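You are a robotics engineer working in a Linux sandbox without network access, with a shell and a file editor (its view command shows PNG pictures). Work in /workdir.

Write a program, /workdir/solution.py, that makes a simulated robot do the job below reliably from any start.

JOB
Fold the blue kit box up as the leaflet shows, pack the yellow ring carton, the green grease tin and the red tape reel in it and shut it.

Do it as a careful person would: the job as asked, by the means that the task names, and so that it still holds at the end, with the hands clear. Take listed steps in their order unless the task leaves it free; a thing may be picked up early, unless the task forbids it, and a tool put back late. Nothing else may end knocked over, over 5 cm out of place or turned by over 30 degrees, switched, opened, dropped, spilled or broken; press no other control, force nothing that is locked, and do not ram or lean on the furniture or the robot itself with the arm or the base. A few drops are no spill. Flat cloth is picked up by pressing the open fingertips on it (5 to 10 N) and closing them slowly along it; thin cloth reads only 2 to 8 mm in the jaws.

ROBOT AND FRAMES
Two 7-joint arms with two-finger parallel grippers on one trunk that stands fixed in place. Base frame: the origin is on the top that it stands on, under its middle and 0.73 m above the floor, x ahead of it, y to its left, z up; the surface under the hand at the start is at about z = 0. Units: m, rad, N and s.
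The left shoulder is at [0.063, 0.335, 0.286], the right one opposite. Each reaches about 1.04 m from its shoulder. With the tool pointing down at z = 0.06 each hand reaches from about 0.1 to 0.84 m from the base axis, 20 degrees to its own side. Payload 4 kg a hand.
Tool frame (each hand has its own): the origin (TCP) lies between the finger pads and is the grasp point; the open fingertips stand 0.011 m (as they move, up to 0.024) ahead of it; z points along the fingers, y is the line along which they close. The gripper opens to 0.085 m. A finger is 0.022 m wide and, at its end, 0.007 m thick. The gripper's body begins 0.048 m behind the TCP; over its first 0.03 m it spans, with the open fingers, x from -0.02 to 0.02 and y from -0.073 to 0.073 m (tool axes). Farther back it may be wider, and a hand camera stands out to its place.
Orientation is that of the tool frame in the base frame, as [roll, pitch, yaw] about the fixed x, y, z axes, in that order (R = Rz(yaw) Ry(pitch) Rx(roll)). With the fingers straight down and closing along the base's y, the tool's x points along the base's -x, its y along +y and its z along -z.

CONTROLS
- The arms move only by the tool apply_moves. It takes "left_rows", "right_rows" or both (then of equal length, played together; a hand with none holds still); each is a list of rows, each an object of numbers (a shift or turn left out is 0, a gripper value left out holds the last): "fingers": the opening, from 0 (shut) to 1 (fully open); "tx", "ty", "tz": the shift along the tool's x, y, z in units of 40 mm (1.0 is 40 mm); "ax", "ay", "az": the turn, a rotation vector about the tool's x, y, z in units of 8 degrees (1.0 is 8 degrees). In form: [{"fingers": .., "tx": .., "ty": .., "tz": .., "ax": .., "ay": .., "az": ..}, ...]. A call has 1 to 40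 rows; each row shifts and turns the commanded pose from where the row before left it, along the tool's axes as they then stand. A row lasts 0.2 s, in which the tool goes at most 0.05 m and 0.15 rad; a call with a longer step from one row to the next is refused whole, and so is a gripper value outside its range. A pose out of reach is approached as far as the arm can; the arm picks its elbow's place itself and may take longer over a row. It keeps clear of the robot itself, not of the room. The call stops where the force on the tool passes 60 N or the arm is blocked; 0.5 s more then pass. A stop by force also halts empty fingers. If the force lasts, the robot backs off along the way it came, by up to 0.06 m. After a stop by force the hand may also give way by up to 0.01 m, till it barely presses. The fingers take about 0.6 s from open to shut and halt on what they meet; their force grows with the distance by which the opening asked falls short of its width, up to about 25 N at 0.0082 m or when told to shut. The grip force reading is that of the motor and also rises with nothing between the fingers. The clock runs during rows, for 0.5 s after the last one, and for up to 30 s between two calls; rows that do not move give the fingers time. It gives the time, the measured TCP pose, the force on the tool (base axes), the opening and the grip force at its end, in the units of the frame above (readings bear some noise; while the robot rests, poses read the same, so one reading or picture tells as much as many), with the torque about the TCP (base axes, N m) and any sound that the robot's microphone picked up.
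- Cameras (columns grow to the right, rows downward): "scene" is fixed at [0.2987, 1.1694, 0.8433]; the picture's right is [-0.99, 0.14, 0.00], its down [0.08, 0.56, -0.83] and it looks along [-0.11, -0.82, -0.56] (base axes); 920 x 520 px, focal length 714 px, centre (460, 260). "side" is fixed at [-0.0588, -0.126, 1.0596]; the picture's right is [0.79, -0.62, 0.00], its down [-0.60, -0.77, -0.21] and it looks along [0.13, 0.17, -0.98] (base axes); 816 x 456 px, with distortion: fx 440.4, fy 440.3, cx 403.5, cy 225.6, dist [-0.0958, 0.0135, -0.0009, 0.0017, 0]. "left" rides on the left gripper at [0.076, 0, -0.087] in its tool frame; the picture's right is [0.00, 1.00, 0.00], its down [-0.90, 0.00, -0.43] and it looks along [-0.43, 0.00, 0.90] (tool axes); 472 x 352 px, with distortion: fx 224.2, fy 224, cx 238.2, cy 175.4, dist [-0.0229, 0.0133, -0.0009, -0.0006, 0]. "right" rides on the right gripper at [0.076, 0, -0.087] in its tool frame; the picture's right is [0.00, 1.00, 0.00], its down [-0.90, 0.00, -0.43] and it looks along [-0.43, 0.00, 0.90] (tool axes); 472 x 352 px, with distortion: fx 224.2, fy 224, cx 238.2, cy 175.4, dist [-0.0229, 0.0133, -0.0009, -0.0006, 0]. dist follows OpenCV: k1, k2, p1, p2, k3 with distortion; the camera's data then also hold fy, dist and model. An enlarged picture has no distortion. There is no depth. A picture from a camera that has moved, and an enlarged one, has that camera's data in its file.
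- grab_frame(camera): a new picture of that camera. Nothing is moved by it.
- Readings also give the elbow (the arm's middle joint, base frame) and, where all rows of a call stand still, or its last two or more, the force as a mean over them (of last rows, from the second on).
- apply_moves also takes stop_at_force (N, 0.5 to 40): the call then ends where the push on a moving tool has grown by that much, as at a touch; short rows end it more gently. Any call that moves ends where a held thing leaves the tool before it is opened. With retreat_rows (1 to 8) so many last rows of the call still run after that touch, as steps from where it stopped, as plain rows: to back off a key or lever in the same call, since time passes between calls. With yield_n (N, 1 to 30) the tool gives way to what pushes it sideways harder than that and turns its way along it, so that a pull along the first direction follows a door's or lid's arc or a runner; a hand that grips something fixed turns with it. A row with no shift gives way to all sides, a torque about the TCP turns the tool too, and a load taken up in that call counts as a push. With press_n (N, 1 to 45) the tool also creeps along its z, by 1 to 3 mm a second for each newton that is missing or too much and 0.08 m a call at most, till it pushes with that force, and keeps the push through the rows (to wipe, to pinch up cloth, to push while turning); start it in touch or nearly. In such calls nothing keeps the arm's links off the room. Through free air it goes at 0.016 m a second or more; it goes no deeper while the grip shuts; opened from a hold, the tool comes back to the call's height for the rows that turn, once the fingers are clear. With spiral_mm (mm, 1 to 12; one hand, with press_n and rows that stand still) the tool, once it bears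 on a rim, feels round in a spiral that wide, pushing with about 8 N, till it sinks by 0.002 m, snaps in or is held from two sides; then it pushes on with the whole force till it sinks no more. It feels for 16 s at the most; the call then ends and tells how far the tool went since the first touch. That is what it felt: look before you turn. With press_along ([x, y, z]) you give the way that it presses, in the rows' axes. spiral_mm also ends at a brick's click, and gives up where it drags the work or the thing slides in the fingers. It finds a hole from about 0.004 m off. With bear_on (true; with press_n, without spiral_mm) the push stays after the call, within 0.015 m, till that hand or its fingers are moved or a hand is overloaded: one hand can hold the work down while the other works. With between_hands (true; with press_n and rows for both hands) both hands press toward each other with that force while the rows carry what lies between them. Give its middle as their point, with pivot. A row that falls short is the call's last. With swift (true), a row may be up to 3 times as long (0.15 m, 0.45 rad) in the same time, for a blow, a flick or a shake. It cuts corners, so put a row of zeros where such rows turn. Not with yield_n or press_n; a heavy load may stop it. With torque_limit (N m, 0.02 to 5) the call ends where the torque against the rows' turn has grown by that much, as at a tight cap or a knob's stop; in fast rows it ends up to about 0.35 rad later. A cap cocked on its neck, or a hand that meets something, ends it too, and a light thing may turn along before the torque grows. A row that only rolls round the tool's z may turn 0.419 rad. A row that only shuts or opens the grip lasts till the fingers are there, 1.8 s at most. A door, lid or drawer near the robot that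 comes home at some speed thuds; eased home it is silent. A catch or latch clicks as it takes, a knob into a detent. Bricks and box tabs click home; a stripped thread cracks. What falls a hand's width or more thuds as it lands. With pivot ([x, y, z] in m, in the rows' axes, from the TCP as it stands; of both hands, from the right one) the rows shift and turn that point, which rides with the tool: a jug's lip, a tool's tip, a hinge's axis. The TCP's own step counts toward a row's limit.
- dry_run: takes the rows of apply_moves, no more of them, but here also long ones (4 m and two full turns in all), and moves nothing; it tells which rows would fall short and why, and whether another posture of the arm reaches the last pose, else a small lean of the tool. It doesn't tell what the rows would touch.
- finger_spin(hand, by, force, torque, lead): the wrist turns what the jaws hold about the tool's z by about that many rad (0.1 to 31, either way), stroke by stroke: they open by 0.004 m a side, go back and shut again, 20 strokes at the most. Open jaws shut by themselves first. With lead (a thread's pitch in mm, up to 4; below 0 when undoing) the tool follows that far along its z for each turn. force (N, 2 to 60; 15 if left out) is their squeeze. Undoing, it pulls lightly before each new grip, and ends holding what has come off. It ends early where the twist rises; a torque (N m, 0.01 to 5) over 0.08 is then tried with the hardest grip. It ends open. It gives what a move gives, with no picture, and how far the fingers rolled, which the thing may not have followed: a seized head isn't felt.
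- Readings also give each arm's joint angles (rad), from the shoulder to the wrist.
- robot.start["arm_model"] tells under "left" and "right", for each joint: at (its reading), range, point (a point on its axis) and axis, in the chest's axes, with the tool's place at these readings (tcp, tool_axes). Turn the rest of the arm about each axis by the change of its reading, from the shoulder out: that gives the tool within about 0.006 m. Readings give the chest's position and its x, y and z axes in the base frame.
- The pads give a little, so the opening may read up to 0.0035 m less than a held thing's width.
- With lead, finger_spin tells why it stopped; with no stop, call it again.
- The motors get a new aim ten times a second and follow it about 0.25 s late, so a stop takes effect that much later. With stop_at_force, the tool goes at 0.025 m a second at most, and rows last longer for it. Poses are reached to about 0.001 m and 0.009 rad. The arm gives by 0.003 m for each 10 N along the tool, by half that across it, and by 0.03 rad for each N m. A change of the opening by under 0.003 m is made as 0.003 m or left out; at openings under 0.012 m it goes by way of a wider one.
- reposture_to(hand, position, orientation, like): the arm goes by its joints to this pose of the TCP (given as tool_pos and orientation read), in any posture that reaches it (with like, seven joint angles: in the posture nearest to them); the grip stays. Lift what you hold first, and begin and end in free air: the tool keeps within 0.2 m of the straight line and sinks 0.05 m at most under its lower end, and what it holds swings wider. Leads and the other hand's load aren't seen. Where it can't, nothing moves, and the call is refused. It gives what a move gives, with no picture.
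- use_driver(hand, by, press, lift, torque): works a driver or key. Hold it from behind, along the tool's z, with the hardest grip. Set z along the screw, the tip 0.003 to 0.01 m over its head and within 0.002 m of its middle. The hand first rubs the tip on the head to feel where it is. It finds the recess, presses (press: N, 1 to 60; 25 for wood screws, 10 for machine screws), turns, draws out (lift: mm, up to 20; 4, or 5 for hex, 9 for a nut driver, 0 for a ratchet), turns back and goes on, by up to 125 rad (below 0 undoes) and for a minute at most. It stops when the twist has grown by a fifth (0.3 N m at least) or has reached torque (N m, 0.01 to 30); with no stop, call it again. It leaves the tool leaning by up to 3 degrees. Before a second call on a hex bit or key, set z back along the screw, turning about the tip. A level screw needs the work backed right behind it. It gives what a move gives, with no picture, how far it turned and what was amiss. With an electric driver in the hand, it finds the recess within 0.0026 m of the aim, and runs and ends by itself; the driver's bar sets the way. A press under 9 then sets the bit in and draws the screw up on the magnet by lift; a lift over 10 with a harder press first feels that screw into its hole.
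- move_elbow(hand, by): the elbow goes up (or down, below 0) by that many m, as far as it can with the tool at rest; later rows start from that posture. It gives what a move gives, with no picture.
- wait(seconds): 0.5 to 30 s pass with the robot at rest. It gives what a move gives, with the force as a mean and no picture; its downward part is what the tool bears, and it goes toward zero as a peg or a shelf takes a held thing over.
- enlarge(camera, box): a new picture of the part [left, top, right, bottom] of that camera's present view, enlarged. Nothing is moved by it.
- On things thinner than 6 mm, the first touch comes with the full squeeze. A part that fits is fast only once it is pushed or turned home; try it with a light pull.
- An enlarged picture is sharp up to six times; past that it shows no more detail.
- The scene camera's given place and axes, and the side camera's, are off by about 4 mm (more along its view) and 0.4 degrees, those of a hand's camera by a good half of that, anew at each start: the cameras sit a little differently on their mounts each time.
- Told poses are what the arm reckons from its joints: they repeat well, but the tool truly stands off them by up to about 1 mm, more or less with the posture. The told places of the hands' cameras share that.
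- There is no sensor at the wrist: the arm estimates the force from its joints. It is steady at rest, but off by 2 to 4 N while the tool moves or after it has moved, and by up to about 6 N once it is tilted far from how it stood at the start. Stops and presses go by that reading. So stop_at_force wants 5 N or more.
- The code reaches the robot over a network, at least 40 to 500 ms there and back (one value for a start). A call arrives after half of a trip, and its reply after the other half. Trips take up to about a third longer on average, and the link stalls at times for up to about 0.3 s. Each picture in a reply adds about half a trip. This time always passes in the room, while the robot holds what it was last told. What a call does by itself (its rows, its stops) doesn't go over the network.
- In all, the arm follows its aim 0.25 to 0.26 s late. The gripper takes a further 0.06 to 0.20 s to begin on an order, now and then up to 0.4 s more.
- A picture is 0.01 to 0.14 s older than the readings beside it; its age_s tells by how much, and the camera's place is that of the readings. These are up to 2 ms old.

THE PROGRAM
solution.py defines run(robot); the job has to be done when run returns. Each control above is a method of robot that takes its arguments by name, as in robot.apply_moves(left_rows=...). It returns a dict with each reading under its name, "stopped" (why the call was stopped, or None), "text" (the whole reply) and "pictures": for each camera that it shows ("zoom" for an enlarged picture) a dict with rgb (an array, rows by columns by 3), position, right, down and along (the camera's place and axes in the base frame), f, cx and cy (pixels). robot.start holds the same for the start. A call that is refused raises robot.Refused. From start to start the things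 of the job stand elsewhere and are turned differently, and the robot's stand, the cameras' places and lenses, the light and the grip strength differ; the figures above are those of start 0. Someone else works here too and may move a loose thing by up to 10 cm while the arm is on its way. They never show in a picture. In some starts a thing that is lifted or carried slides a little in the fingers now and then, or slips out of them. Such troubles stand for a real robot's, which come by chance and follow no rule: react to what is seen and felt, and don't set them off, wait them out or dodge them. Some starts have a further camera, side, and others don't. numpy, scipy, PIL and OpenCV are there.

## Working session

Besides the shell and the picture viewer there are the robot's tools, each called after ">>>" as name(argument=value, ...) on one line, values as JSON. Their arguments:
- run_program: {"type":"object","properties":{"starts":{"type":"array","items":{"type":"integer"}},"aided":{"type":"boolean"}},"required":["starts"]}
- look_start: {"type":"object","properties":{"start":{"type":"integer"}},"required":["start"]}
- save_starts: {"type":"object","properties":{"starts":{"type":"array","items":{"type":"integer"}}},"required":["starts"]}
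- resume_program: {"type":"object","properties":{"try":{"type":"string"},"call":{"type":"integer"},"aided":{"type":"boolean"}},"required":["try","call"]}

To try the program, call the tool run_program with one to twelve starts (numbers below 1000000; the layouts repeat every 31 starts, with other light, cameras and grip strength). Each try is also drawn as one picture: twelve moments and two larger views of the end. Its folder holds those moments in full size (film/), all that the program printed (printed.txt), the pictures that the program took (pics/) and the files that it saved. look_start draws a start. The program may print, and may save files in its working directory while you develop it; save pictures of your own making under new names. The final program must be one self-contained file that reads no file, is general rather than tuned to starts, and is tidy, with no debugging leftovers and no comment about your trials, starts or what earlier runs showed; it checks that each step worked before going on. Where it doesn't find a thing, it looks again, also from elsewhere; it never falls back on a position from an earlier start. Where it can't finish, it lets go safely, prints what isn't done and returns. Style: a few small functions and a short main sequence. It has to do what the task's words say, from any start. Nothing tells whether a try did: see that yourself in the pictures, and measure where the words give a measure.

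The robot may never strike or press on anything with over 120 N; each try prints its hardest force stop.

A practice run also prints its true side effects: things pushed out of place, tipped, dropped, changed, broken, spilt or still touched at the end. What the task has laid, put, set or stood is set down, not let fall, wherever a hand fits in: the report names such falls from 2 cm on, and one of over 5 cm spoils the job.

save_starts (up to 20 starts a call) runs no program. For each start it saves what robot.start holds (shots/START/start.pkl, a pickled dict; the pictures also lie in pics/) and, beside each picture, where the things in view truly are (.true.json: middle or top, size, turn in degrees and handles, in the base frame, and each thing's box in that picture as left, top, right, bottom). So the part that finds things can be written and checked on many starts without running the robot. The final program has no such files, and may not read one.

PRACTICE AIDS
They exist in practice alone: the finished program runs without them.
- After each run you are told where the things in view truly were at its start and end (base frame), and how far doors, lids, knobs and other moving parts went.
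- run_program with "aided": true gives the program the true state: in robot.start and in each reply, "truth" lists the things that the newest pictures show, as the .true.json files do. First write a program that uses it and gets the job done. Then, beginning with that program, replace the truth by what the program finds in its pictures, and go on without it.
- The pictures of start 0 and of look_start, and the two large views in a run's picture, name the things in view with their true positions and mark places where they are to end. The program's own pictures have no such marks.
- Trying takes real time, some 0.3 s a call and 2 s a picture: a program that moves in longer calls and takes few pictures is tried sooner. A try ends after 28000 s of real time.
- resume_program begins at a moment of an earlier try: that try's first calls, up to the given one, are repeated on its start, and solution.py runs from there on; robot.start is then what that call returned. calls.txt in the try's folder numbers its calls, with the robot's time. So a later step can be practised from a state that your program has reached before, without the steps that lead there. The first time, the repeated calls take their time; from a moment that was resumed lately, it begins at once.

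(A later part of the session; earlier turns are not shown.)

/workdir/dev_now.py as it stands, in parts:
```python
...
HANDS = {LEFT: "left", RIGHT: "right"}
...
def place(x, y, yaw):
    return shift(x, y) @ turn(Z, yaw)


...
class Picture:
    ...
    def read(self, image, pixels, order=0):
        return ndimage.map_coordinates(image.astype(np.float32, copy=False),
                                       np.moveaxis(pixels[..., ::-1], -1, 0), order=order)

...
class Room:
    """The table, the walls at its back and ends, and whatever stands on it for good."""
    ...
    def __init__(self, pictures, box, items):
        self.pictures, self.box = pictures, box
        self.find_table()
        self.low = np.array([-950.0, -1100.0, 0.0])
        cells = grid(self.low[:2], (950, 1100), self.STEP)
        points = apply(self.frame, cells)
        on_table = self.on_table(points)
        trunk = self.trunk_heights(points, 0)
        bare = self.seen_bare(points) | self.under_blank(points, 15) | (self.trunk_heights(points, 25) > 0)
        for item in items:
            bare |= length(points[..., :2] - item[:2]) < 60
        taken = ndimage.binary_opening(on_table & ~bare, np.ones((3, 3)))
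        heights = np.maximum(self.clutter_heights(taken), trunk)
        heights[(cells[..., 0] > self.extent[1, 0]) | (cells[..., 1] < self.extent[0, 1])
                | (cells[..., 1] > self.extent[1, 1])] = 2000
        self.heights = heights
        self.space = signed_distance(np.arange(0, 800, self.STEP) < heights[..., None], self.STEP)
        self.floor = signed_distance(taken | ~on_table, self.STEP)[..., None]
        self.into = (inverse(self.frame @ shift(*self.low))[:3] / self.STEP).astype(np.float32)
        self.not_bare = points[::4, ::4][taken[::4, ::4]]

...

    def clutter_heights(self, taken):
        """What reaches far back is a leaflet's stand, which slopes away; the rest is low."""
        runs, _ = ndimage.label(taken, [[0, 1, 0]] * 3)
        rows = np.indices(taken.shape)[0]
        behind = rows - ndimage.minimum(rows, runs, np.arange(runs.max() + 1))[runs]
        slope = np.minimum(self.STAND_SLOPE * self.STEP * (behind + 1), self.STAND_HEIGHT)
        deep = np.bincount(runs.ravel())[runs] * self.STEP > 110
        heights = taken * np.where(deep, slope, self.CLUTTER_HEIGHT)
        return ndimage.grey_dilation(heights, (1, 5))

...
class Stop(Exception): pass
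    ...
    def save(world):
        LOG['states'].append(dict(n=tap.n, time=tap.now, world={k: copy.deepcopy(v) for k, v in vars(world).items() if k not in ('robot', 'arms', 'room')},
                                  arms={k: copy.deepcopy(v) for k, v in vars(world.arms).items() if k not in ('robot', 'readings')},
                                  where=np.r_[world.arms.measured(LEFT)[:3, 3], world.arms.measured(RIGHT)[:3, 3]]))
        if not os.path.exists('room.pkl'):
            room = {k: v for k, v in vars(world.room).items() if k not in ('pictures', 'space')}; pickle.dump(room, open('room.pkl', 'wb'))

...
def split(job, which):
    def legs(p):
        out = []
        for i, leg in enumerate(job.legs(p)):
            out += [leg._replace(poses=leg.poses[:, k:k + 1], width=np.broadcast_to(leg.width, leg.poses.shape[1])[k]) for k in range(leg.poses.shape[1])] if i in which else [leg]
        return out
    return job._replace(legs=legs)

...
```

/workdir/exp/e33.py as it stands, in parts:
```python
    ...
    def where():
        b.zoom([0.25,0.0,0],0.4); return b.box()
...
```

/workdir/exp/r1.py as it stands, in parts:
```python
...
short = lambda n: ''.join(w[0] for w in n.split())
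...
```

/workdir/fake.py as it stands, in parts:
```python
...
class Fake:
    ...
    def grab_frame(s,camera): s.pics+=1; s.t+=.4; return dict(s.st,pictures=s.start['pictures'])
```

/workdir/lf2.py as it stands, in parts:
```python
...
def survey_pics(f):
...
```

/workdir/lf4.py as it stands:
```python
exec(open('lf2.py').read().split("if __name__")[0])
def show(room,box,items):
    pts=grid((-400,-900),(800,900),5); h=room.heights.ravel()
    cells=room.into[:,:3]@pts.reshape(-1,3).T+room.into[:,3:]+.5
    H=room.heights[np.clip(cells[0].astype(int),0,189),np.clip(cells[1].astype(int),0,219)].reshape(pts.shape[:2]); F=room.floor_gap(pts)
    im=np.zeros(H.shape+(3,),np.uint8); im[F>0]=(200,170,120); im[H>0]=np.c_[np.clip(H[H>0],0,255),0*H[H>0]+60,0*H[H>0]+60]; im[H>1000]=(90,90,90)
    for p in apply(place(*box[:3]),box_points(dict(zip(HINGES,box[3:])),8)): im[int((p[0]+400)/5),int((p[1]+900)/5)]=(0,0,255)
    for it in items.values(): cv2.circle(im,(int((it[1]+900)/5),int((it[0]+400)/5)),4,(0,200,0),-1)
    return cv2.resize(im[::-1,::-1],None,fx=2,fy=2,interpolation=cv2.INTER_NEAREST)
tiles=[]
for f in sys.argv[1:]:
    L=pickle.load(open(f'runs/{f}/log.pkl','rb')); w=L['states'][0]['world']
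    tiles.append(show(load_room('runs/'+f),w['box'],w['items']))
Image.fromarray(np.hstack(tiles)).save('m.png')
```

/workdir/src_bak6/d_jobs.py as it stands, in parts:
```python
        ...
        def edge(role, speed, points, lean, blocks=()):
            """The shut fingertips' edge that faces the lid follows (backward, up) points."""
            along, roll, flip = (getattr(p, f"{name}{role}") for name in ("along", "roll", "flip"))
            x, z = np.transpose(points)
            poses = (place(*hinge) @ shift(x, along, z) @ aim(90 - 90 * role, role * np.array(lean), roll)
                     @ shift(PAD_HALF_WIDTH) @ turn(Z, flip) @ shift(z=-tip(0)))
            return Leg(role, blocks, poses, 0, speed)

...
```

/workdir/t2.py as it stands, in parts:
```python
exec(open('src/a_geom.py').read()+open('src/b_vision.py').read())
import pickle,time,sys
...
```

```bash
cd /workdir && ./mk2 exp/r1.py exp/x0.py exp/x6.py && cp solution.py dev_now.py && python lf4.py 130_start243 125_start181 && cat exp/r1.py src/dev.py exp/x0.py exp/x6.py; sed -n 25,245p src/c_motion.py
```

```text
import glob, copy
OVERRIDE, LIMIT, UNTIL, TALK = False, 4, None, True
ORIGINAL = NO_SIDE = False
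class Stop(Exception): pass
LOG = {'pics': [], 'looks': [], 'states': []}
short = lambda n: ''.join(w[0] for w in n.split())


def truth_box(tap, values, since):
    v = values.copy(); fresh = []
    b = tap.truth.get('blue kit box')
    if b and b['at'] >= since:
        v[:3] = b['centre'][0] * 1000, b['centre'][1] * 1000, values[2] + wrap(b['yaw'] - values[2]); fresh += [0, 1, 2]
    for i, n in enumerate(HINGES):
        t = tap.truth.get(n)
        if t and t['at'] >= since: v[3 + i] = t['now']; fresh.append(3 + i)
    return v, fresh


def dump():
    pickle.dump(LOG, open('log.pkl', 'wb'))


def instrument(tap):
    G = globals()
    picture0, locate0, item0, perform0, arrange0 = World.picture, locate_box, locate_item, perform, arrange

    def picture(self, camera, reply=None):
        first = reply is not None
        reply = reply or self.arms.call('grab_frame', camera=camera)
        pic = picture0(self, camera, reply)
        pic.index, pic.time = len(LOG['pics']), tap.now
        LOG['pics'].append(dict(camera=camera, first=first, balls=pic.robot_balls, mount=self.mounts[camera], time=tap.now,
                                data={k: v for k, v in reply['pictures'][camera].items() if k != 'rgb'}))
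        return pic
    World.picture = picture

    play0 = Arms.play
    def play(self, steps, carrying=False, **k):
        try: play0(self, steps, carrying, **k)
        except Trouble:
            import sys; f = sys._getframe(1); names = []
            while f and f.f_code.co_name not in ('perf', 'work'):
                names.append(f.f_code.co_name + (str(f.f_locals.get('index', '')) if f.f_code.co_name == 'perform' else '')); f = f.f_back
            print(f" <{tap.n} {'<'.join(names[:3])}", *[f"{HANDS[s][0]}{self.measured(s)[:3, 3].round().astype(int).tolist()}F{self.reading(s, 'ft_force').round().astype(int).tolist()}".replace(' ', '') for s in HANDS], end='>')
            raise
    Arms.play = play

    settle0 = Arms.settle
    def settle(self):
        d = [length(1000 * self.reading(s, "elbow") - elbow_place(joints(self.pose[s], s), s)) for s in HANDS]
        m = [apart(self.pose[s], self.measured(s)) for s in HANDS]
        LOG.setdefault('drift', []).append((tap.n, d, m))
        if max(d) > 110 or np.max(m) > 8: print(f' (drift {max(d):.0f} short {np.max(m):.0f} @{tap.n})', end='')
        settle0(self)
    Arms.settle = settle

    def locate(world, pictures, guess=None, unsure=(), hinges=False):
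        prior = world.box.copy()
        ok = locate0(world, pictures, guess, unsure, hinges)
        true, fresh = truth_box(tap, world.box, pictures[0].time - 0.01)
        LOG['looks'].append(dict(kind='box', pics=[p.index for p in pictures], prior=prior, unsure=list(unsure), fit=world.box.copy(), ok=ok and ok.share, true=true, fresh=fresh, job=LOG.get('job')))
        names = ['x', 'y', 'yaw'] + [short(n) for n in HINGES]
        err = true - world.box
        bad = [f'{names[i]} {world.box[i]:.0f}/{true[i]:.0f}' for i in fresh if abs(err[i]) > (3 if i < 2 else 1.5 if i == 2 else 7) and names[i] not in ('wt', 'iw') and not (names[i] == 'lf' and true[i] > 84) and not (names[i].endswith('e') and true[i] < 0)]
        LOG['lost'] = 0 if ok else LOG.get('lost', 0) + 1
        if LOG['lost'] > 40: print('STOP lost'); raise Stop
        if (bad or not ok) and TALK and LOG['lost'] < 3: print(' !' + ('' if ok else 'LOST'), ','.join(bad[:4]), end=';')
        if unsure and ok: print('>' + ','.join(f'{true[3 + HINGES.index(n)]:.0f}' for n in unsure if n in list(unsure)[:1] or not n.endswith('ear')), f'mv{length(true[:2] - prior[:2]):.0f}' * int(length(true[:2] - prior[:2]) > 5), f'clicks{world.arms.clicks}' * ('front wall' in unsure), end='')
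        if OVERRIDE and fresh:
            if abs(err[:2]).max() > 3 or abs(err[2]) > 1.5: world.box[:3] = true[:3]
            world.box[3:] = np.where(abs(err[3:]) > 7, true[3:], world.box[3:])
            return ok or Fit(world.box, 1, dict.fromkeys(PANELS, 9), {})
        return ok
    G['locate_box'] = locate

    def locate_it(world, pictures, name, reach=130):
        prior = world.item_pose(name)
        ok = item0(world, pictures, name, reach)
        t = tap.truth.get(ITEMS[name].colour + ' ' + name); t = t if t and t['at'] >= pictures[0].time - 0.01 else None
        LOG['looks'].append(dict(kind='item', name=name, pics=[p.index for p in pictures], prior=prior, reach=reach, fit=world.item_pose(name), ok=ok, true=t, packed=name in world.packed, box=world.box.copy()))
        if t:
            true = place(t['centre'][0] * 1000, t['centre'][1] * 1000, t['yaw']); d = length(true[:2, 3] - world.item_pose(name)[:2, 3])
            if TALK and (d > (4 if reach < 100 else 15) and ok or not ok and reach < 100): print(' !', name, 'seen' if ok else 'unseen', f'off {d:.0f}', end='; ')
            if OVERRIDE and reach < 100 and (d > 3 or not ok) and length(true[:2, 3] - prior[:2, 3]) < reach:
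                old = spot_of(prior)[2]; world.put(name, place(*true[:2, 3], old + wrap(2 * (t['yaw'] - old)) / 2 * (not ITEMS[name].round))); return True
        return ok
    G['locate_item'] = locate_it

    def perf(world, job, c):
        LOG['job'] = job.name; save(world)
        if world.tries[job.name] >= (14 if job.name.startswith('move') else LIMIT) or UNTIL and job.name.startswith(UNTIL): print('STOP before', job.name, [int(a) for a in world.box[3:]]); raise Stop
        print(f"[{tap.n}] {short(job.name[9:]) if job.name.startswith('fold') else job.name.split()[0] + ' ' * bool(job.held) + (job.held or '').split(' ')[-1]} {'RL'[int(c.side[0, 0]) > 0]}{c.cost:.0f}/{c.slack:.0f}", end=''); t0 = tap.n
        LOG.setdefault('choices', []).append((tap.n, tap.now, job.name, {k: float(v[0, 0]) for k, v in vars(c).items() if np.shape(v) == (1, 1)}, world.box.copy()))
        try: perform0(world, job, c)
        except Trouble as e: print(' ', end=''); raise
        finally:
            dump()
            for k, t in tap.truth.items():
                if k in PANELS or any(w in k for w in ('kit box', 'inside', *ITEMS)) or 'centre' not in t: continue
                old = LOG.setdefault('others', {}).setdefault(k, t['centre']); d = 1000 * length(np.subtract(old, t['centre']))
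                if d > 1.5: print(f' *{k} moved {d:.0f}*', end=''); LOG['others'][k] = t['centre']
        print(end=' ')
    G['perform'] = perf

    held0 = box_is_held
    def held(world):
        print(f" h{(world.arms.reading(world.worker, 'ft_force') - world.idle_force)[Z]:.0f}", end=''); held0(world)
    G['box_is_held'] = held

    def save(world):
        LOG['states'].append(dict(n=tap.n, time=tap.now, world={k: copy.deepcopy(v) for k, v in vars(world).items() if k not in ('robot', 'arms', 'room')},
                                  arms={k: copy.deepcopy(v) for k, v in vars(world.arms).items() if k not in ('robot', 'readings')},
                                  where=np.r_[world.arms.measured(LEFT)[:3, 3], world.arms.measured(RIGHT)[:3, 3]]))
        if not os.path.exists('room.pkl'):
            room = {k: v for k, v in vars(world.room).items() if k not in ('pictures', 'space')}; pickle.dump(room, open('room.pkl', 'wb'))

    def arr(world, *a, **k):
        save(world); return arrange0(world, *a, **k)
    G['arrange'] = arr


def load_room(folder):
    room = Room.__new__(Room); vars(room).update(pickle.load(open(folder + '/room.pkl', 'rb')))
    room.space = signed_distance(np.arange(0, 800, room.STEP) < room.heights[..., None], room.STEP)
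    return room


def restore(tap):
    if 'left_tool_pos' not in tap.start: tap.start = dict(tap.start, **tap.wait(seconds=0.5))
    tap.start.setdefault('pictures', {})
    world = World(tap); where = np.r_[world.arms.measured(LEFT)[:3, 3], world.arms.measured(RIGHT)[:3, 3]]
    for f in sorted(glob.glob('/workdir/runs/*/log.pkl'))[::-1]:
        if 'from' in pickle.load(open(f, 'rb')) and ORIGINAL: continue
        for s in pickle.load(open(f, 'rb'))['states']:
            if abs(s['time'] - tap.start['time']) < 30 and abs(s['where'] - where).max() < 1.5:
                vars(world).update(s['world']); world.tries = Counter({k: 1 for k in world.tries if k.startswith('fold')}); vars(world.arms).update(s['arms']); world.room = load_room(os.path.dirname(f)); tap.n = s['n']; LOG['from'] = (os.path.dirname(f).split('/')[-1], s['n'])
                return world
    raise Exception('no state')


run0 = run


def run(robot):
    tap = Tap(robot); instrument(tap)
    if NO_SIDE and robot.start.get('time', 1) == 0 and (NO_SIDE is True or int(robot.start['left_tool_pos'][0] * 1e4) % 2): print('NOSIDE', end=' '); tap.start = dict(tap.start, pictures={k: v for k, v in tap.start['pictures'].items() if k != 'side'})
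    LOG['others'] = {k: t['centre'] for k, t in tap.truth.items() if 'centre' in t}
    if robot.start.get('time', 1) > 0:
        world = restore(tap); G = globals(); G['World'] = lambda r: world; G['survey'] = lambda w: None
    try: run0(tap)
    except Stop: pass
    finally: dump(); print(f'end {tap.now:.0f}s cpu {time.process_time():.0f}')


# ================================================================ development only
import pickle, time, os
np.set_printoptions(precision=1, suppress=True, linewidth=200)


class Tap:
    """Wraps the robot: keeps the truth, and the pictures with their readings."""
    def __init__(self, robot):
        self.r, self.start, self.Refused = robot, robot.start, robot.Refused
        self.truth, self.n, self.shots, self.now = {}, 0, [], 0
        self.note(robot.start)

    def note(self, reply):
        self.now = reply.get('time', self.now)
        for t in reply.get('truth') or []:
            self.truth[t['name'].replace('blue kit box ', '')] = dict(t, at=self.now)
        return reply

    def __getattr__(self, name):
        def call(**k):
            self.n += 1
            return self.note(getattr(self.r, name)(**k))
        return call
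def peek(world, names, waits=(0,), tag='', zoom=False):
    tap = world.robot; s = ''; a = world.arms
    for t in waits:
        if t: tap.wait(seconds=t)
        tap.grab_frame(camera=HANDS[world.worker])
        if any(tap.truth[n]['at'] < tap.now for n in names): tap.grab_frame(camera=HANDS[-world.worker])
        s += ' '.join(f"{short(n)}={tap.truth[n]['now']:.0f}" for n in names) + ' | '
    B = inverse(world.frame); b = tap.truth['blue kit box']
    d = apply(B, np.array([b['centre']]) * 1000)[0, :2]
    s += f'box {d.round()} {wrap(b["yaw"] - world.box[2]):.0f}'
    for side in (world.worker, -world.worker):
        s += f' F{(B[:3, :3] @ a.reading(side, "ft_force")).round().astype(int)}e{(B[:3, :3] @ (a.measured(side) - a.pose[side])[:3, 3]).round().astype(int)}'
    print(f'\n  {tag}', s, end='')

def with_peeks(job, at):
    def legs(p):
        out = []
        for i, leg in enumerate(job.legs(p)): out += [leg] + ([partial(at[i], tag=i)] if i in at else [])
        return out
    return job._replace(legs=legs)

def chosen(**k):
    c = one(SimpleNamespace(**k)); c.cost = c.slack = 0; return c
def verbose():
    G = globals(); play0 = Arms.play; push0 = push_on
    def push(world, role, via, way, force, stiffness):
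        a = world.arms; s = world.worker * role; R = world.frame[:3, :3]
        def play(self, steps, carrying=False):
            try: play0(self, steps, carrying)
            finally: print(f' F{(R.T @ (a.reading(s, "ft_force") - world.idle_force)).round().astype(int)}e{(R.T @ (a.measured(s) - a.pose[s])[:3, 3]).round(1)}', end='')
        Arms.play = play; print('\n  push', role, end='')
        try: return push0(world, role, via, way, force, stiffness)
        finally: Arms.play = play0
    G['push_on'] = push

def split(job, which):
    def legs(p):
        out = []
        for i, leg in enumerate(job.legs(p)):
            out += [leg._replace(poses=leg.poses[:, k:k + 1], width=np.broadcast_to(leg.width, leg.poses.shape[1])[k]) for k in range(leg.poses.shape[1])] if i in which else [leg]
        return out
    return job._replace(legs=legs)

def logged(folder, n):
    L = pickle.load(open(f'/workdir/runs/{folder}/log.pkl', 'rb'))
    k = [c for c in L['choices'] if c[0] == n][0]; return k[2], chosen(**{a: b for a, b in k[3].items() if a not in ('cost', 'slack')})

def padpeek(name):
    def f(world, tag):
        peek(world, [name], tag=tag); a = world.arms; s = world.worker; o = a.opening(s)
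        P = apply(inverse(world.frame @ place(*PANELS[name].hinge)) @ a.measured(s), np.array([(x, y * o / 2, tip(o)) for x in (-11, 11) for y in (-1, 1)]))
        P = P[P[:, 0] > P[:, 0].mean()]; print(f' pad {P[P[:, 2].argmin()]}', end='')
    return f
    def __init__(self, robot):
        self.robot, self.readings, self.clicks = robot, robot.start, 0
        self.pose = {side: self.measured(side) for side in HANDS}
        self.width = {side: min(self.opening(side), OPEN) for side in HANDS}

    def call(self, control, **arguments):
        reply = getattr(self.robot, control)(**arguments)
        self.clicks += "".join(re.findall(r"heard: .*", reply["text"])).count("click")
        self.readings = {**self.readings, **reply}
        return reply

    def reading(self, side, name):
        return np.array(self.readings[f"{HANDS[side]}_{name}"])

    def opening(self, side):
        return 1000 * float(self.reading(side, "opening"))

    def measured(self, side):
        pose = shift(*1000 * self.reading(side, "tool_pos"))
        pose[:3, :3] = Rotation.from_euler("xyz", self.reading(side, "orientation")).as_matrix()
        return pose

    def balls(self, side):
        tool = self.measured(side)[None]
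        middles, radii = arm_balls(tool, self.opening(side), side, joints(tool, side))
        return middles[0], radii

    def rows_for(self, steps):
        """The steps cut up into rows short enough for their speed."""
        rows, poses, widths = [], self.pose, self.width
        for step in steps:
            ahead, wider = {**poses, **step.poses}, {**widths, **step.widths}
            spans = np.array([apart(poses[side], ahead[side]) for side in HANDS]) / (step.speed, 8)
            count = max(1, int(np.ceil(spans.max() - 1e-6)))
            rows += [Step({side: blend(poses[side], ahead[side], share) for side in HANDS},
                          {side: widths[side] + share * (wider[side] - widths[side]) for side in HANDS},
                          step.speed) for share in np.arange(1, count + 1) / count]
            poses, widths = ahead, wider
        return rows

    def order(self, row, side):
        move = inverse(self.pose[side]) @ row.poses[side]
        twist = np.degrees(Rotation.from_matrix(move[:3, :3]).as_rotvec())
        order = dict(zip(("tx", "ty", "tz", "ax", "ay", "az"), np.r_[move[:3, 3] / 40, twist / 8].tolist()))
        order["fingers"] = float(np.clip(row.widths[side] / OPEN, 0, 1))
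        self.pose[side], self.width[side] = row.poses[side], row.widths[side]
        return order

    def play(self, steps, carrying=False, **limits):
        """Go through the steps. Card that leaves the fingers counts only while carrying."""
        self.pose, self.width = dict(self.pose), dict(self.width)
        rows = self.rows_for(steps)
        while rows:
            orders = {name + "_rows": [self.order(row, side) for row in rows[:40]]
                      for side, name in HANDS.items()}
            stopped = self.call("apply_moves", **orders, **limits)["stopped"]
            if not stopped:
                rows = rows[40:]
                continue
            self.pose = {side: self.measured(side) for side in HANDS}
            row = re.search(r"row (\d+)", stopped)
            if carrying or "left the tool" not in stopped:
                self.width = {side: width if carrying or width <= 12 else self.opening(side)
                              for side, width in self.width.items()}
                raise Trouble(stopped)
            rows = self.rows_for(rows[int(row.group(1)) if row else 40:])

    def raise_elbow(self, side, pose):
        """Take up this pose, close to the present one, with the elbow straight up."""
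        azimuth, stoop, bend, twist, nod, roll = np.radians(joints(pose, side)).tolist()
        try:
            self.call("reposture_to", hand=HANDS[side], position=(pose[:3, 3] / 1000).tolist(),
                      orientation=Rotation.from_matrix(pose[:3, :3]).as_euler("xyz").tolist(),
                      like=[-side * azimuth, stoop, 0.0, bend, side * twist, nod, side * roll])
            self.pose[side] = pose
        except self.robot.Refused:
            self.call("move_elbow", hand=HANDS[side], by=0.2)

    def fell_short(self, tolerance):
        """Whether a hand is not where it was sent. The robot then goes on from where it is."""
        short = [side for side in HANDS if np.max(np.multiply(apart(self.pose[side], self.measured(side)), (1, 2)))
                 > tolerance]
        if short:
            self.call("wait", seconds=0.5)
            self.pose = {**self.pose, **{side: self.measured(side) for side in short}}
        return bool(short)

    def settle(self):
        """In free air: make up for rows that fell short and for an elbow that has wandered."""
        goals = dict(self.pose)
        if self.fell_short(4):
            self.play([Step(goals, {}, FAST)])
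        for side, goal in goals.items():
            if length(1000 * self.reading(side, "elbow") - elbow_place(joints(goal, side), side)) > 45:
                self.raise_elbow(side, goal)

    def cruise(self, steps, carrying):
        """Go a long way through free air, in pieces, since the elbows wander as the arms move."""
        for piece in np.array_split(np.arange(len(steps)), len(steps) // 11 + 1):
            self.play([steps[i] for i in piece], carrying)
            self.settle()

    def get_ready(self):
        self.play([Step({side: shift(z=max(0, 320 - pose[2, 3])) @ pose
                         for side, pose in self.pose.items()}, {}, FAST)])
        for side in HANDS:
            angles = joints(self.pose[side], side)
            angles[5] = np.clip(side * np.degrees(self.reading(side, "joint angles")[6]), -130, 130)
            self.raise_elbow(side, tool_pose(angles, side))


# ---------------------------------------------------------------- what the robot knows

TABLE_MIDDLE = 250, 0, 0


class World:
    """The arms, the room, the box (x, y, yaw and hinge angles) and the items, as last seen."""

    def __init__(self, robot):
        self.robot, self.arms = robot, Arms(robot)
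        self.mounts = {camera: shift() for camera in robot.start["pictures"]}
        self.fixed_cameras = [camera for camera in self.mounts if camera not in HANDS.values()]
        self.box = np.r_[TABLE_MIDDLE, np.zeros(len(HINGES))]
        self.items, self.packed, self.tries, self.locked, self.lid_home = {}, [], Counter(), False, False
        self.room, self.worker, self.held, self.sought, self.idle_force = None, LEFT, None, None, None

    @property
    def frame(self):
        return place(*self.box[:3])

    @property
    def angles(self):
        return dict(zip(HINGES, self.box[3:]))

    def expect(self, angles, frame=None):
        self.box = with_angles(self.box, angles)
        if frame is not None:
            self.box[:3] = spot_of(frame)

    def put(self, name, pose):
        self.items[name] = spot_of(inverse(self.frame) @ pose if name in self.packed else pose)

    def item_pose(self, name):
        """An item's pose in the room. Packed items are kept in the box's frame."""
        pose = place(*self.items[name][:3])
        return self.frame @ shift(z=CARD) @ pose if name in self.packed else pose

    def picture(self, camera, reply=None):
        reply = reply or self.arms.call("grab_frame", camera=camera)
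        balls = tuple(map(np.concatenate, zip(*map(self.arms.balls, HANDS))))
        return Picture(camera, reply["pictures"][camera], self.mounts[camera], balls)

    def pictures(self, cameras=HANDS.values()):
        return [self.picture(camera) for camera in cameras]


# ---------------------------------------------------------------- planning

WORKER, HELPER = 1, -1
HOVER, NEAR, COMFORT, FREE_WAY = 75, 9, 15, None
Leg = namedtuple("Leg", "role blocks poses width speed pause force_limit", defaults=[ROW_TIME, None])
Job = namedtuple("Job", "name ranges legs taste held card", defaults=[None, None])
Job.__doc__ = """Work for one or both hands, with the ranges of what is free to choose about it.

legs(p) lists the moves in the box's frame, each with the blocks that it has to clear, and
between them the checks to make. taste(p) is the cost of straying from the easiest way, held
names an item that is moved, and card holds points through which the card swings."""
ELBOW_PLAY = np.r_[np.zeros(HAND_BALLS + 2), 10, 20, 30, 48, 38, 25, 15]


def room_slack(world, tool, side, angles, balls):
    """What the joints, the room and the table top leave to spare; the elbow likes more than the rest."""
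    middles, radii = balls
    gaps = world.room.gap(middles) - radii - ELBOW_PLAY - 10
    return [joint_slack(tool, side, angles), gaps.min(-1), 0.4 * gaps[..., HAND_BALLS + 4:].min(-1),
            (middles[..., FINGER_BALLS:, 2] - radii[FINGER_BALLS:]).min(-1) - 10]


def tracks(legs):
    """For each role its poses, openings and blocks, and which of them holds at each moment."""
    legs = [leg for leg in legs if isinstance(leg, Leg)]
    roles = np.concatenate([[leg.role] * leg.poses.shape[1] for leg in legs])
    count = max(len(leg.poses) for leg in legs)
    result = {}
    for role in sorted(set(roles), reverse=True):
        own = [leg for leg in legs if leg.role == role]
        result[role] = SimpleNamespace(
            poses=np.concatenate([np.broadcast_to(leg.poses, (count, *leg.poses.shape[1:])) for leg in own], 1),
            widths=np.concatenate([np.broadcast_to(leg.width, leg.poses.shape[1]) for leg in own]),
            blocks=[leg.blocks for leg in own for _ in range(leg.poses.shape[1])],
            at=np.maximum(np.cumsum(roles == role) - 1, 0))
    return result


def key_moments(legs, count=9):
    """A few moments that lie far apart and so stand for the whole job, and how many it has."""
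    ends = np.hstack([apply(track.poses[0, track.at], np.array([(0, 0, 20), (0, 0, -200)])).reshape(-1, 6)
                      for track in tracks(legs).values()])
    moments = [0]
    for _ in range(count - 1):
        moments.append(length(ends[:, None] - ends[moments]).min(1).argmax())
    return sorted(set(moments)), len(ends)


def job_slack(world, job, p, moments=slice(None)):
    """What each candidate leaves to spare: in general, round each loose item, and its way there."""
    slack, way, balls = [], 0, []
    loose = {name: 999 for name in world.items if name not in world.packed and name != job.held}
    for role, track in tracks(job.legs(p)).items():
        side = p.side * role
        own, back = np.unique(track.at[moments], return_inverse=True)
        tool = p.frame @ track.poses[:, own]
        angles = joints(tool, side)
        middles, radii = arm_balls(tool, track.widths[own], side, angles)
        hand = middles[..., :HAND_BALLS, :], radii[:HAND_BALLS]
        in_box = apply(inverse(p.frame), hand[0])
        slack += [spare.min(-1) for spare in room_slack(world, tool, side, angles, (middles, radii))]
        slack += [200 - np.ptp(angles[..., 5], axis=-1),
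                  2 * np.min([gap_to_blocks(in_box[:, i], hand[1], track.blocks[k])
                              for i, k in enumerate(own)], 0) - 2]
```

View /workdir/m.png

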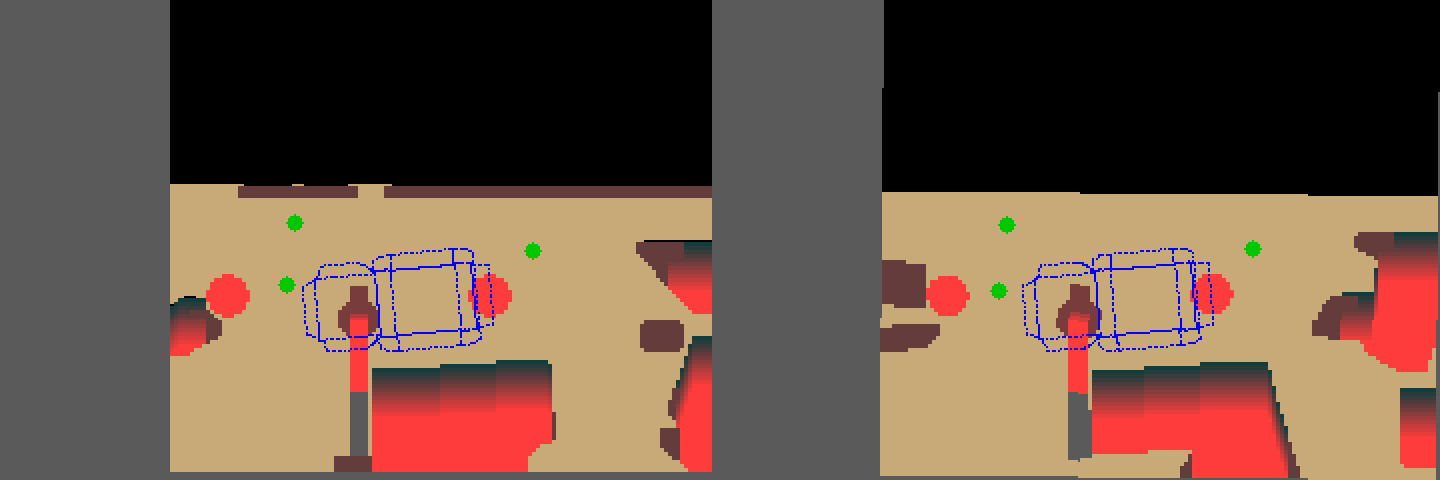

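```bash
cd /workdir && ls runs/130_start243/pics | head -20; python -c "
from PIL import Image
a=Image.open('runs/130_start243/pics/000_scene.png').convert('RGB'); b=Image.open('runs/130_start243/pics/000_side.png').convert('RGB')
m=Image.new('RGB',(a.width+b.width,a.height)); m.paste(a,(0,0)); m.paste(b,(a.width,0)); m.save('m2.png')"; cat runs/130_start243/printed.txt | cut -c1-2500; cat runs/125_start181/printed.txt | cut -c1-1500
```

```text
000_left.json
000_left.png
000_right.json
000_right.png
000_scene.json
000_scene.png
000_side.json
000_side.png
008_left.json
008_left.png
009_right.json
009_right.png
011_scene.json
011_scene.png
018_left.json
018_left.png
019_right.json
019_right.png
020_scene.json
020_scene.png
NOSIDE [21] rs L11/7 (drift 111 short 0 @26)>90   [43] set carton R15/14 Trouble: the ring carton is not in the fingers
[70] set carton R22/2 [88] set carton R15/13 [102] move L22/11 Trouble: no way was found to fold the left side
 (drift 126 short 1 @117)[122] move L21/11 [131] move L31/2 Trouble: no way was found to fold the left side
[150] move L22/2 [159] move R21/-0 [168] ls R15/10>91   [189] lfe R12/11>85,91   [205] lbe R22/0>85,91   [219] rfe R23/4>91,87   [237] move R24/13 [248] set reel L13/13 Trouble: no way was found to fold the right back ear
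[274] set reel R11/14 [295] move R26/13 [304] set tin L13/13 ! grease tin unseen off 26;  Trouble: the grease tin is not where it was
[327] move R33/1 Trouble: no way was found to fold the right back ear
Trouble: no way was found to fold the right back ear
[364] set tin L16/13 [381] set tin L6/14 Trouble: no way was found to fold the right back ear
[413] set tin L9/14 (drift 110 short 1 @417) Trouble: no way was found to fold the right back ear
STOP before set the grease tin aside [0, 0, 0, 0, 0, 0, 91, 85, 84, 0, 88, 91, -41, 0]
end 1284s cpu 1315
NOSIDE [25] rs L14/3 (drift 115 short 1 @29)>90   [48] move L4/12 (drift 113 short 1 @51) [59] set reel L7/14 [74] ls L21/-1>90   [91] rbe L4/12>89,90  >89,90   [109] rfe R5/13>85,90   [122] lbe L18/0>93,89   [137] move R1/16 [146] lfe L13/7>88,90   [158] set carton R12/14 [175] set carton R9/15 [190] move L3/13 ! lbe 74/92; [198] fw L17/1 ! lbe 75/92;>89,86,93  clicks2 [223] move R3/11 [231] rlw L7/8>98   [248] move R3/15 [257] llw L9/4>96   [275] lf L4/13>52   [294] move R2/14 [302] bw L4/14>27,1   [315] pack carton R3/14 [336] pack tin R7/12 [357] pack reel R6/8 [378] move L7/12 [387] shut R13/0 ! lf 70/86; The box is folded, packed and shut.
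end 1014s cpu 149
```

View /workdir/m2.png

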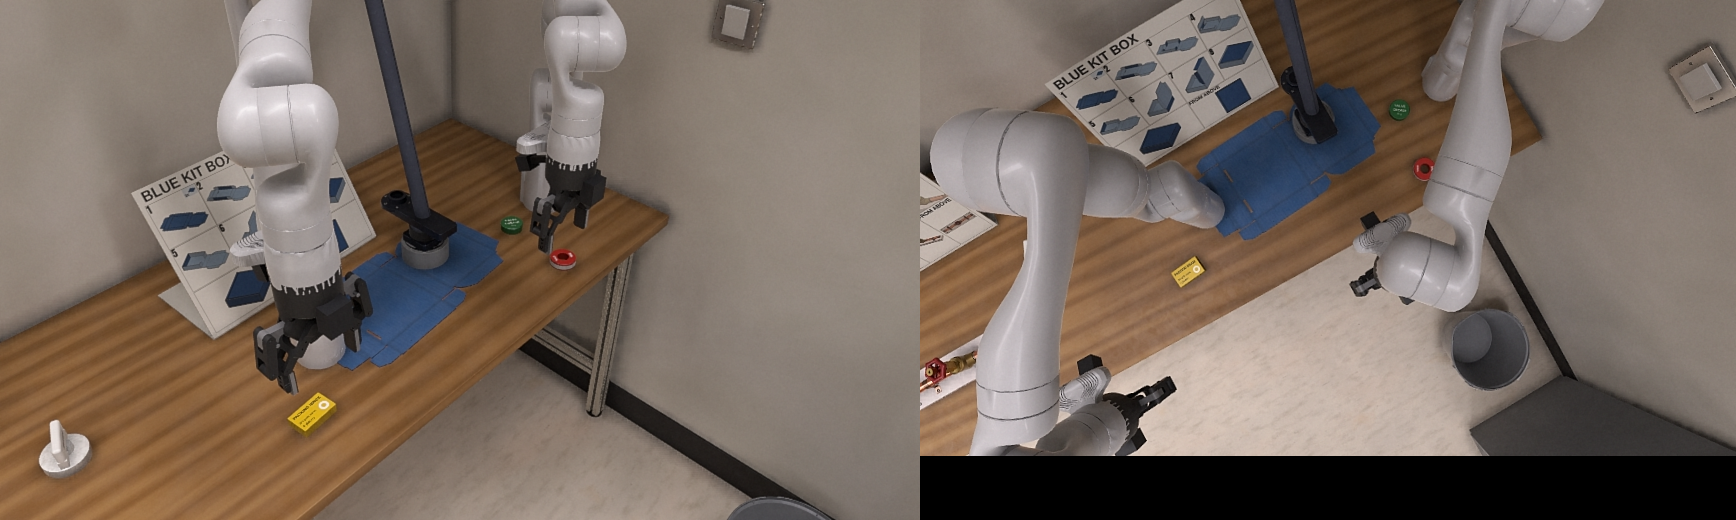

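```bash
cd /workdir && python - <<'E'
import sys; sys.path.insert(0,'/workdir'); from ed import sub
sub('b_vision.py','''        heights = np.maximum(self.clutter_heights(taken), trunk)
''','''        heights = np.maximum(self.clutter_heights(taken, cells[..., 0] < self.extent[0, 0] + 50), trunk)
''')
sub('b_vision.py','''    def clutter_heights(self, taken):
        """What reaches far back is a leaflet's stand, which slopes away; the rest is low."""
        runs, _ = ndimage.label(taken, [[0, 1, 0]] * 3)
''','''    def clutter_heights(self, taken, brink):
        """What reaches far back is a leaflet's stand, which slopes away; the rest is low.

        What lies wholly in the brink is the floor, seen past the table's edge."""
        runs, _ = ndimage.label(taken, [[0, 1, 0]] * 3)
''')
sub('b_vision.py','''        heights = taken * np.where(deep, slope, self.CLUTTER_HEIGHT)
''','''        heights = np.isin(runs, runs[taken & ~brink]) * np.where(deep, slope, self.CLUTTER_HEIGHT)
''')
E
./mk2 exp/r1.py exp/x0.py exp/x6.py && cp solution.py dev_now.py
cat > lf5.py <<'E'
exec(open('lf4.py').read().split("tiles=[]")[0])
tiles=[]
for f in sys.argv[1:]:
    pics,w=survey_pics(f)
    tiles.append(np.asarray(Image.fromarray(show(Room(pics,place(*w['box'][:3]),w['items'].values()),w['box'],w['items'])).resize((540,360))))
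Image.fromarray(np.vstack([np.hstack(tiles[i:i+3]) for i in range(0,len(tiles),3)])).save('m.png')
E
python lf5.py 130_start229 130_start237 130_start238 130_start239 130_start240 130_start241 130_start242 130_start243 130_start244 130_start245 130_start246 130_start247
```

```text
(no output)
```

View /workdir/m.png

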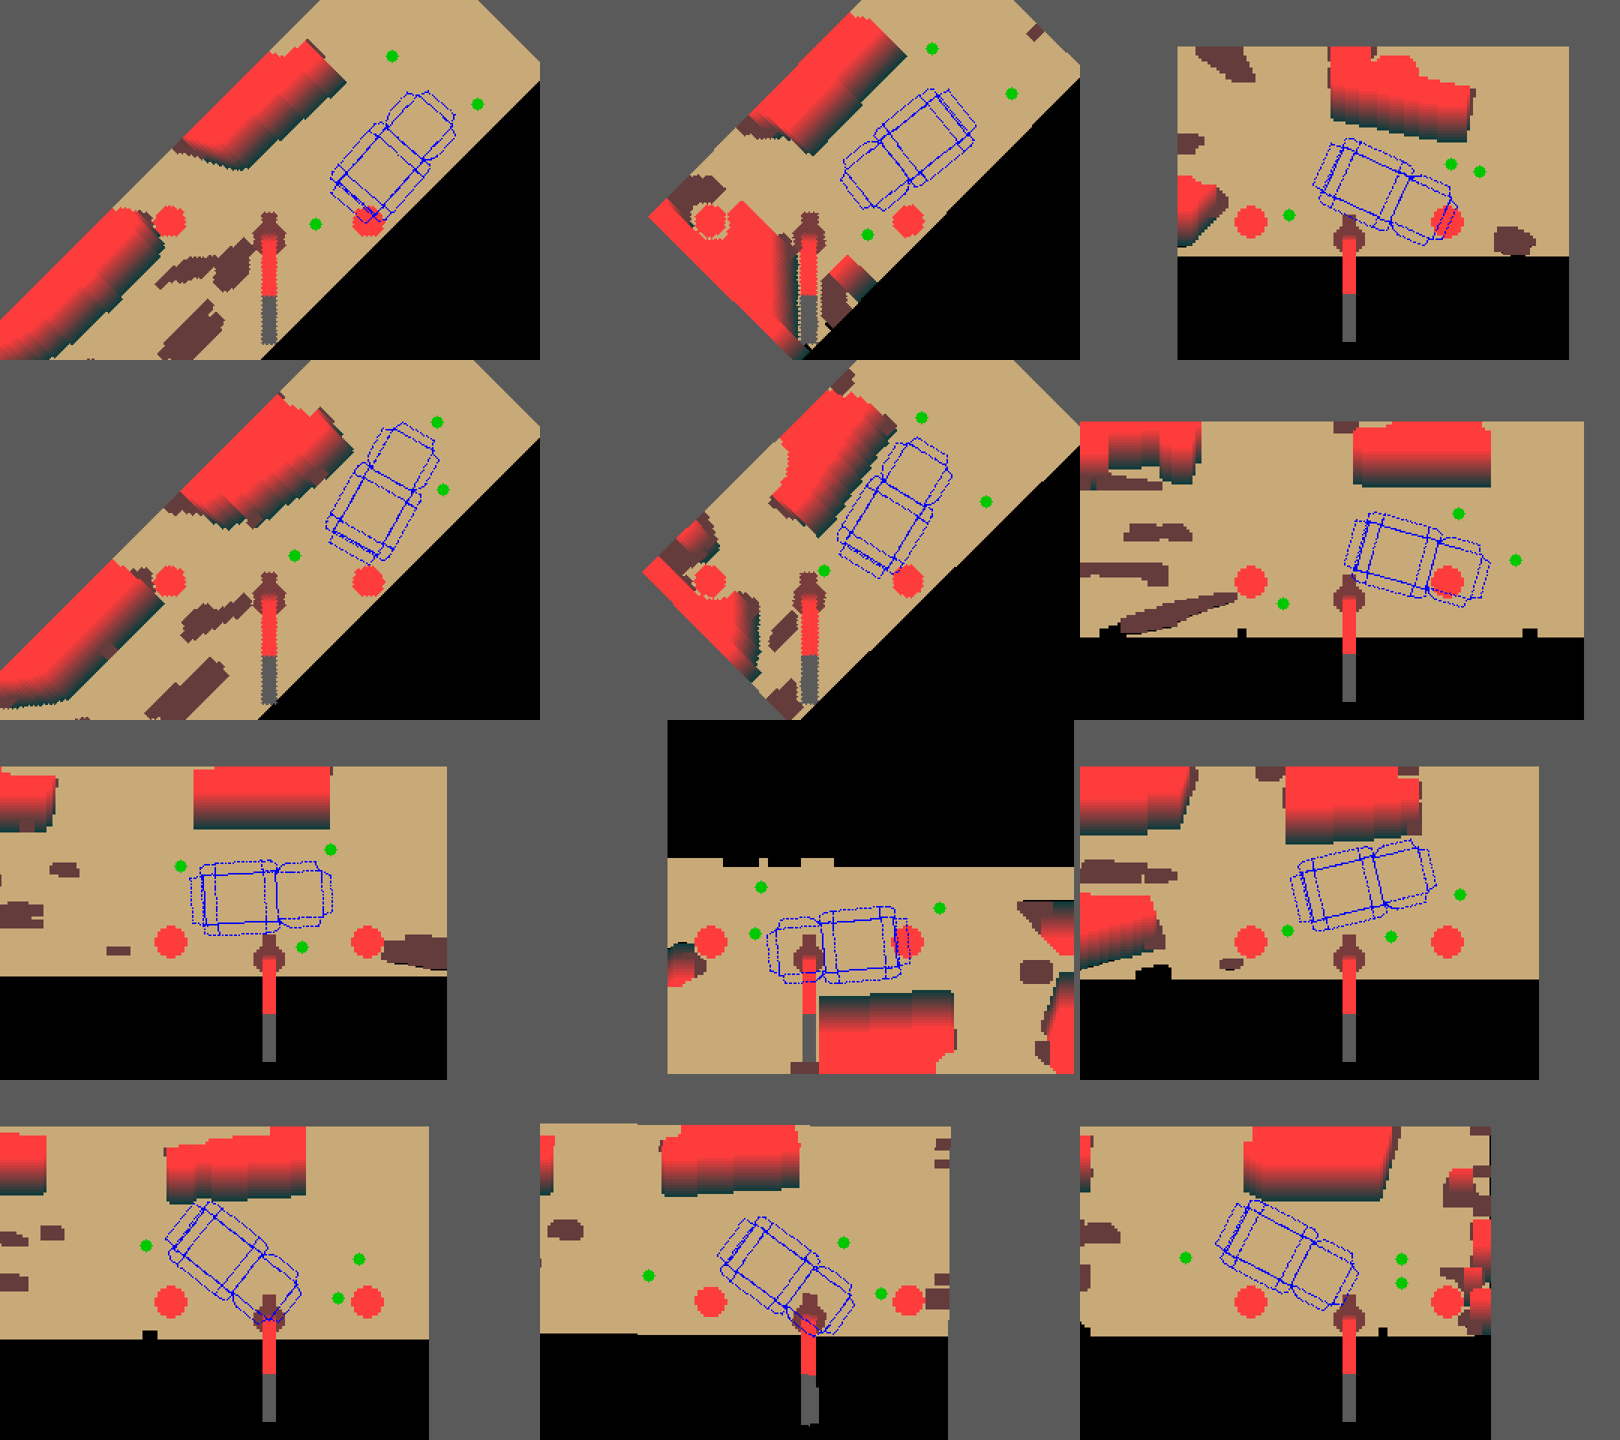

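```bash
cd /workdir && cat exp/z2.py; cat runs/130_start238/printed.txt | cut -c1-1500; sed -n 78,100p runs/130_start238/calls.txt | cut -c1-200; ls runs/130_start238/pics | grep png | sed -n 1,60p | tr '\n' ' '; python - <<'E'
import pickle
L=pickle.load(open('/workdir/runs/130_start238/log.pkl','rb'))
for c in L['choices'][:8]: print(c[0],c[2],{k:round(v) for k,v in c[3].items()},c[4].round())
E
```

```text
# replay a logged job with the readings after every leg
ORIGINAL = True
def report(world, tag):
    a = world.arms; B = inverse(world.frame); s = ''
    for side in (world.worker, -world.worker):
        s += f' F{(B[:3, :3] @ a.reading(side, "ft_force")).round().astype(int)}e{(B[:3, :3] @ (a.measured(side) - a.pose[side])[:3, 3]).round().astype(int)}o{a.opening(side):.0f}el{length(1000 * a.reading(side, "elbow") - elbow_place(joints(a.pose[side], side), side)):.0f}'
    print(f'\n  {tag}', s, end='')

def run0(robot):
    world = World(robot); a = world.arms; tap = world.robot; verbose()
    name, c = logged(*LOG['from']); c.frame = world.frame[None, None]; c.sink = np.full((1, 1), 1.8); c.squeeze = np.full((1, 1), 6.)
    part = name.replace('fold the ', ''); item = [n for n in ITEMS if n in name]
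    job = (front_job(world) if part == 'front wall' else ear_job(world, part) if part in EARS else flap_job(world, part) if part in PANELS and part != 'back wall'
           else aside_job(world, item[0], world.frame[None]) if 'aside' in name else pack_job(world, item[0]) if item else close_job(world) if 'shut' in name else lift_job(world))
    legs = job.legs(c)
    job = with_peeks(job, {i: report for i, l in enumerate(legs) if isinstance(l, Leg) and i > 1})
    try: perform(world, job, c)
    except Trouble as e:
        print('\n', str(e)[:330]); report(world, 'end')
        for cam in world.mounts: tap.grab_frame(camera=cam)
NOSIDE [21] ls R16/-0>90   [39] move L2/13 [47] rs R8/8>90   [65] lfe L8/8>89,91   [79] rfe R12/7 !LOST x 250/262,y 43/18,yaw 169/183,rfe 86/52;>52,86 mv28  [94] rbe R5/6>91,90   [106] rfe R8/5>88,90   *leaflet moved 33* [119] move R3/13 [128] lbe R3/13>88,91  >88,91   [146] move R4/10 [154] fw L4/12>89,95,84  clicks2 [179] llw R12/8>98   [198] move R5/10 [211] rlw L9/6>94   [229] move L4/13 [239] lf R6/5>54   [257] move L1/14 [265] bw R3/10>28,0   [277] pack carton R5/11 [297] pack tin R5/12 (drift 116 short 2 @312) [323] pack reel L7/12 [346] move L1/15 [355] shut L16/3 h13 The box is folded, packed and shut.
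end 847s cpu 148
78 174.3 s grab_frame
79 174.4 s grab_frame
80 183.0 s apply_moves
81 185.2 s apply_moves
82 186.9 s reposture_to
83 188.3 s apply_moves
84 188.4 s grab_frame
85 188.6 s grab_frame
86 190.3 s apply_moves
87 191.5 s apply_moves
88 192.5 s apply_moves
89 193.5 s apply_moves
90 202.1 s apply_moves
91 207.5 s apply_moves
92 207.6 s grab_frame
93 207.8 s grab_frame
94 208.2 s grab_frame
95 216.9 s apply_moves
96 218.3 s apply_moves
97 218.4 s grab_frame
98 218.6 s grab_frame
99 220.2 s apply_moves
100 221.4 s apply_moves
000_left.png 000_right.png 000_scene.png 000_side.png 008_left.png 009_right.png 010_scene.png 015_left.png 016_right.png 018_scene.png 023_left.png 025_right.png 026_scene.png 032_left.png 033_right.png 048_left.png 049_right.png 054_left.png 055_right.png 058_left.png 059_right.png 064_left.png 065_right.png 081_left.png 082_right.png 088_left.png 089_right.png 098_left.png 099_right.png 105_left.png 106_right.png 115_left.png 116_right.png 117_scene.png 120_left.png 121_right.png 130_left.png 131_right.png 136_left.png 137_right.png 145_left.png 146_right.png 152_left.png 153_right.png 155_left.png 156_right.png 161_left.png 162_right.png 169_left.png 170_right.png 175_left.png 177_right.png 182_left.png 183_right.png 185_left.png 186_right.png 192_left.png 193_right.png 213_left.png 214_right.png 21 fold the left side {'side': -1, 'hold_x': 31, 'hold_y': 46, 'hold_yaw': 76, 'hold_lean': 10, 'hold_sway': -6, 'camera': 1, 'along': -26, 'roll': 8, 'rock': 1, 'squeeze': 6, 'sink': 2} [184. -56. 155.  -0.  -0.  -0.   0.   0.   0.  -0.  -0.  -0.   0.  -0.
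   0.   0.   0.]
39 move the box {'side': 1, 'share': 1, 'wall': -1, 'camera': -1, 'along': 4, 'roll': 0, 'x-1': 282, 'y-1': -195, 'z-1': 158, 'yaw-1': -28, 'lean-1': 22, 'sway-1': -12} [181. -56. 157.  -0.  -0.  -0.   0.   0.   0.  91. -15. -42.  -0.  -0.
  -0.  -0.   0.]
47 fold the right side {'side': -1, 'hold_x': -28, 'hold_y': -14, 'hold_yaw': -141, 'hold_lean': 29, 'hold_sway': 11, 'camera': -1, 'along': -7, 'roll': 2, 'rock': -1, 'squeeze': 6, 'sink': 2} [246.  43. 169.  -0.  -0.  -0.  -0.  -0.  -0.  88. -41. -42.  -0.  -1.
  -0.  -0.   0.]
65 fold the left front ear {'side': 1, 'hold_x': 1, 'hold_y': 46, 'hold_yaw': -200, 'hold_lean': 13, 'hold_sway': -3, 'push_yaw': -68, 'push_lean': 8, 'push_sway': -4} [250.  41. 169.  -0.  -0.  -0.   0.   0.  -0.  89. -44. -41.  -0.  90.
 -41. -15.   0.]
79 fold the right front ear {'side': -1, 'hold_x': -30, 'hold_y': -32, 'hold_yaw': 199, 'hold_lean': 24, 'hold_sway': 5, 'push_yaw': -130, 'push_lean': -9, 'push_sway': -4} [251.  42. 169.  -0.   0.   0.   0.   0.  -0.  92.  90. -41.  -0.  89.
 -43. -43.   0.]
94 fold the right back ear {'side': -1, 'hold_x': -33, 'hold_y': -31, 'hold_yaw': 199, 'hold_lean': 15, 'hold_sway': 3, 'push_yaw': 176, 'push_lean': 5, 'push_sway': 1} [262.  19. 183.  -0.   0.   0.  -0.   0.  -0.  90.  91. -38.  -0.  86.
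  53. -41.   0.]
106 fold the right front ear {'side': -1, 'hold_x': -33, 'hold_y': 9, 'hold_yaw': -146, 'hold_lean': 29, 'hold_sway': 3, 'push_yaw': 192, 'push_lean': -7, 'push_sway': 1} [262.  18. 183.  -0.   0.   0.   0.   0.  -0.  90.  90. -42.  -0.  90.
  53.  91.   0.]
119 move the box {'side': -1, 'share': 1, 'wall': 1, 'camera': -1, 'along': 4, 'roll': 4, 'x-1': 309, 'y-1': 125, 'z-1': 196, 'yaw-1': 4, 'lean-1': 14, 'sway-1': -3} [263.  18. 183.   0.   0.   0.  -0.   0.  -0.  90.  91. -42.  -0.  90.
  89.  91.   0.]
```

```bash
cd /workdir && cat > exp/z6.py <<'E'
report0 = report
def report(world, tag):
    report0(world, tag); tap = world.robot
    tap.grab_frame(camera='side'); tap.grab_frame(camera=HANDS[world.worker])
    b = tap.truth['blue kit box']; print(' box', np.round(np.multiply(b['centre'][:2], 1000)), round(b['yaw']), [f"{short(n)}{tap.truth[n]['now']:.0f}" for n in ('right front ear', 'right side')], [np.round(np.multiply(t['centre'][:2], 1000)) for k, t in tap.truth.items() if 'leaflet' in k], end='')
E
./mk2 exp/r1.py exp/x0.py exp/x6.py exp/z2.py exp/z6.py
```

```text
(no output)
```

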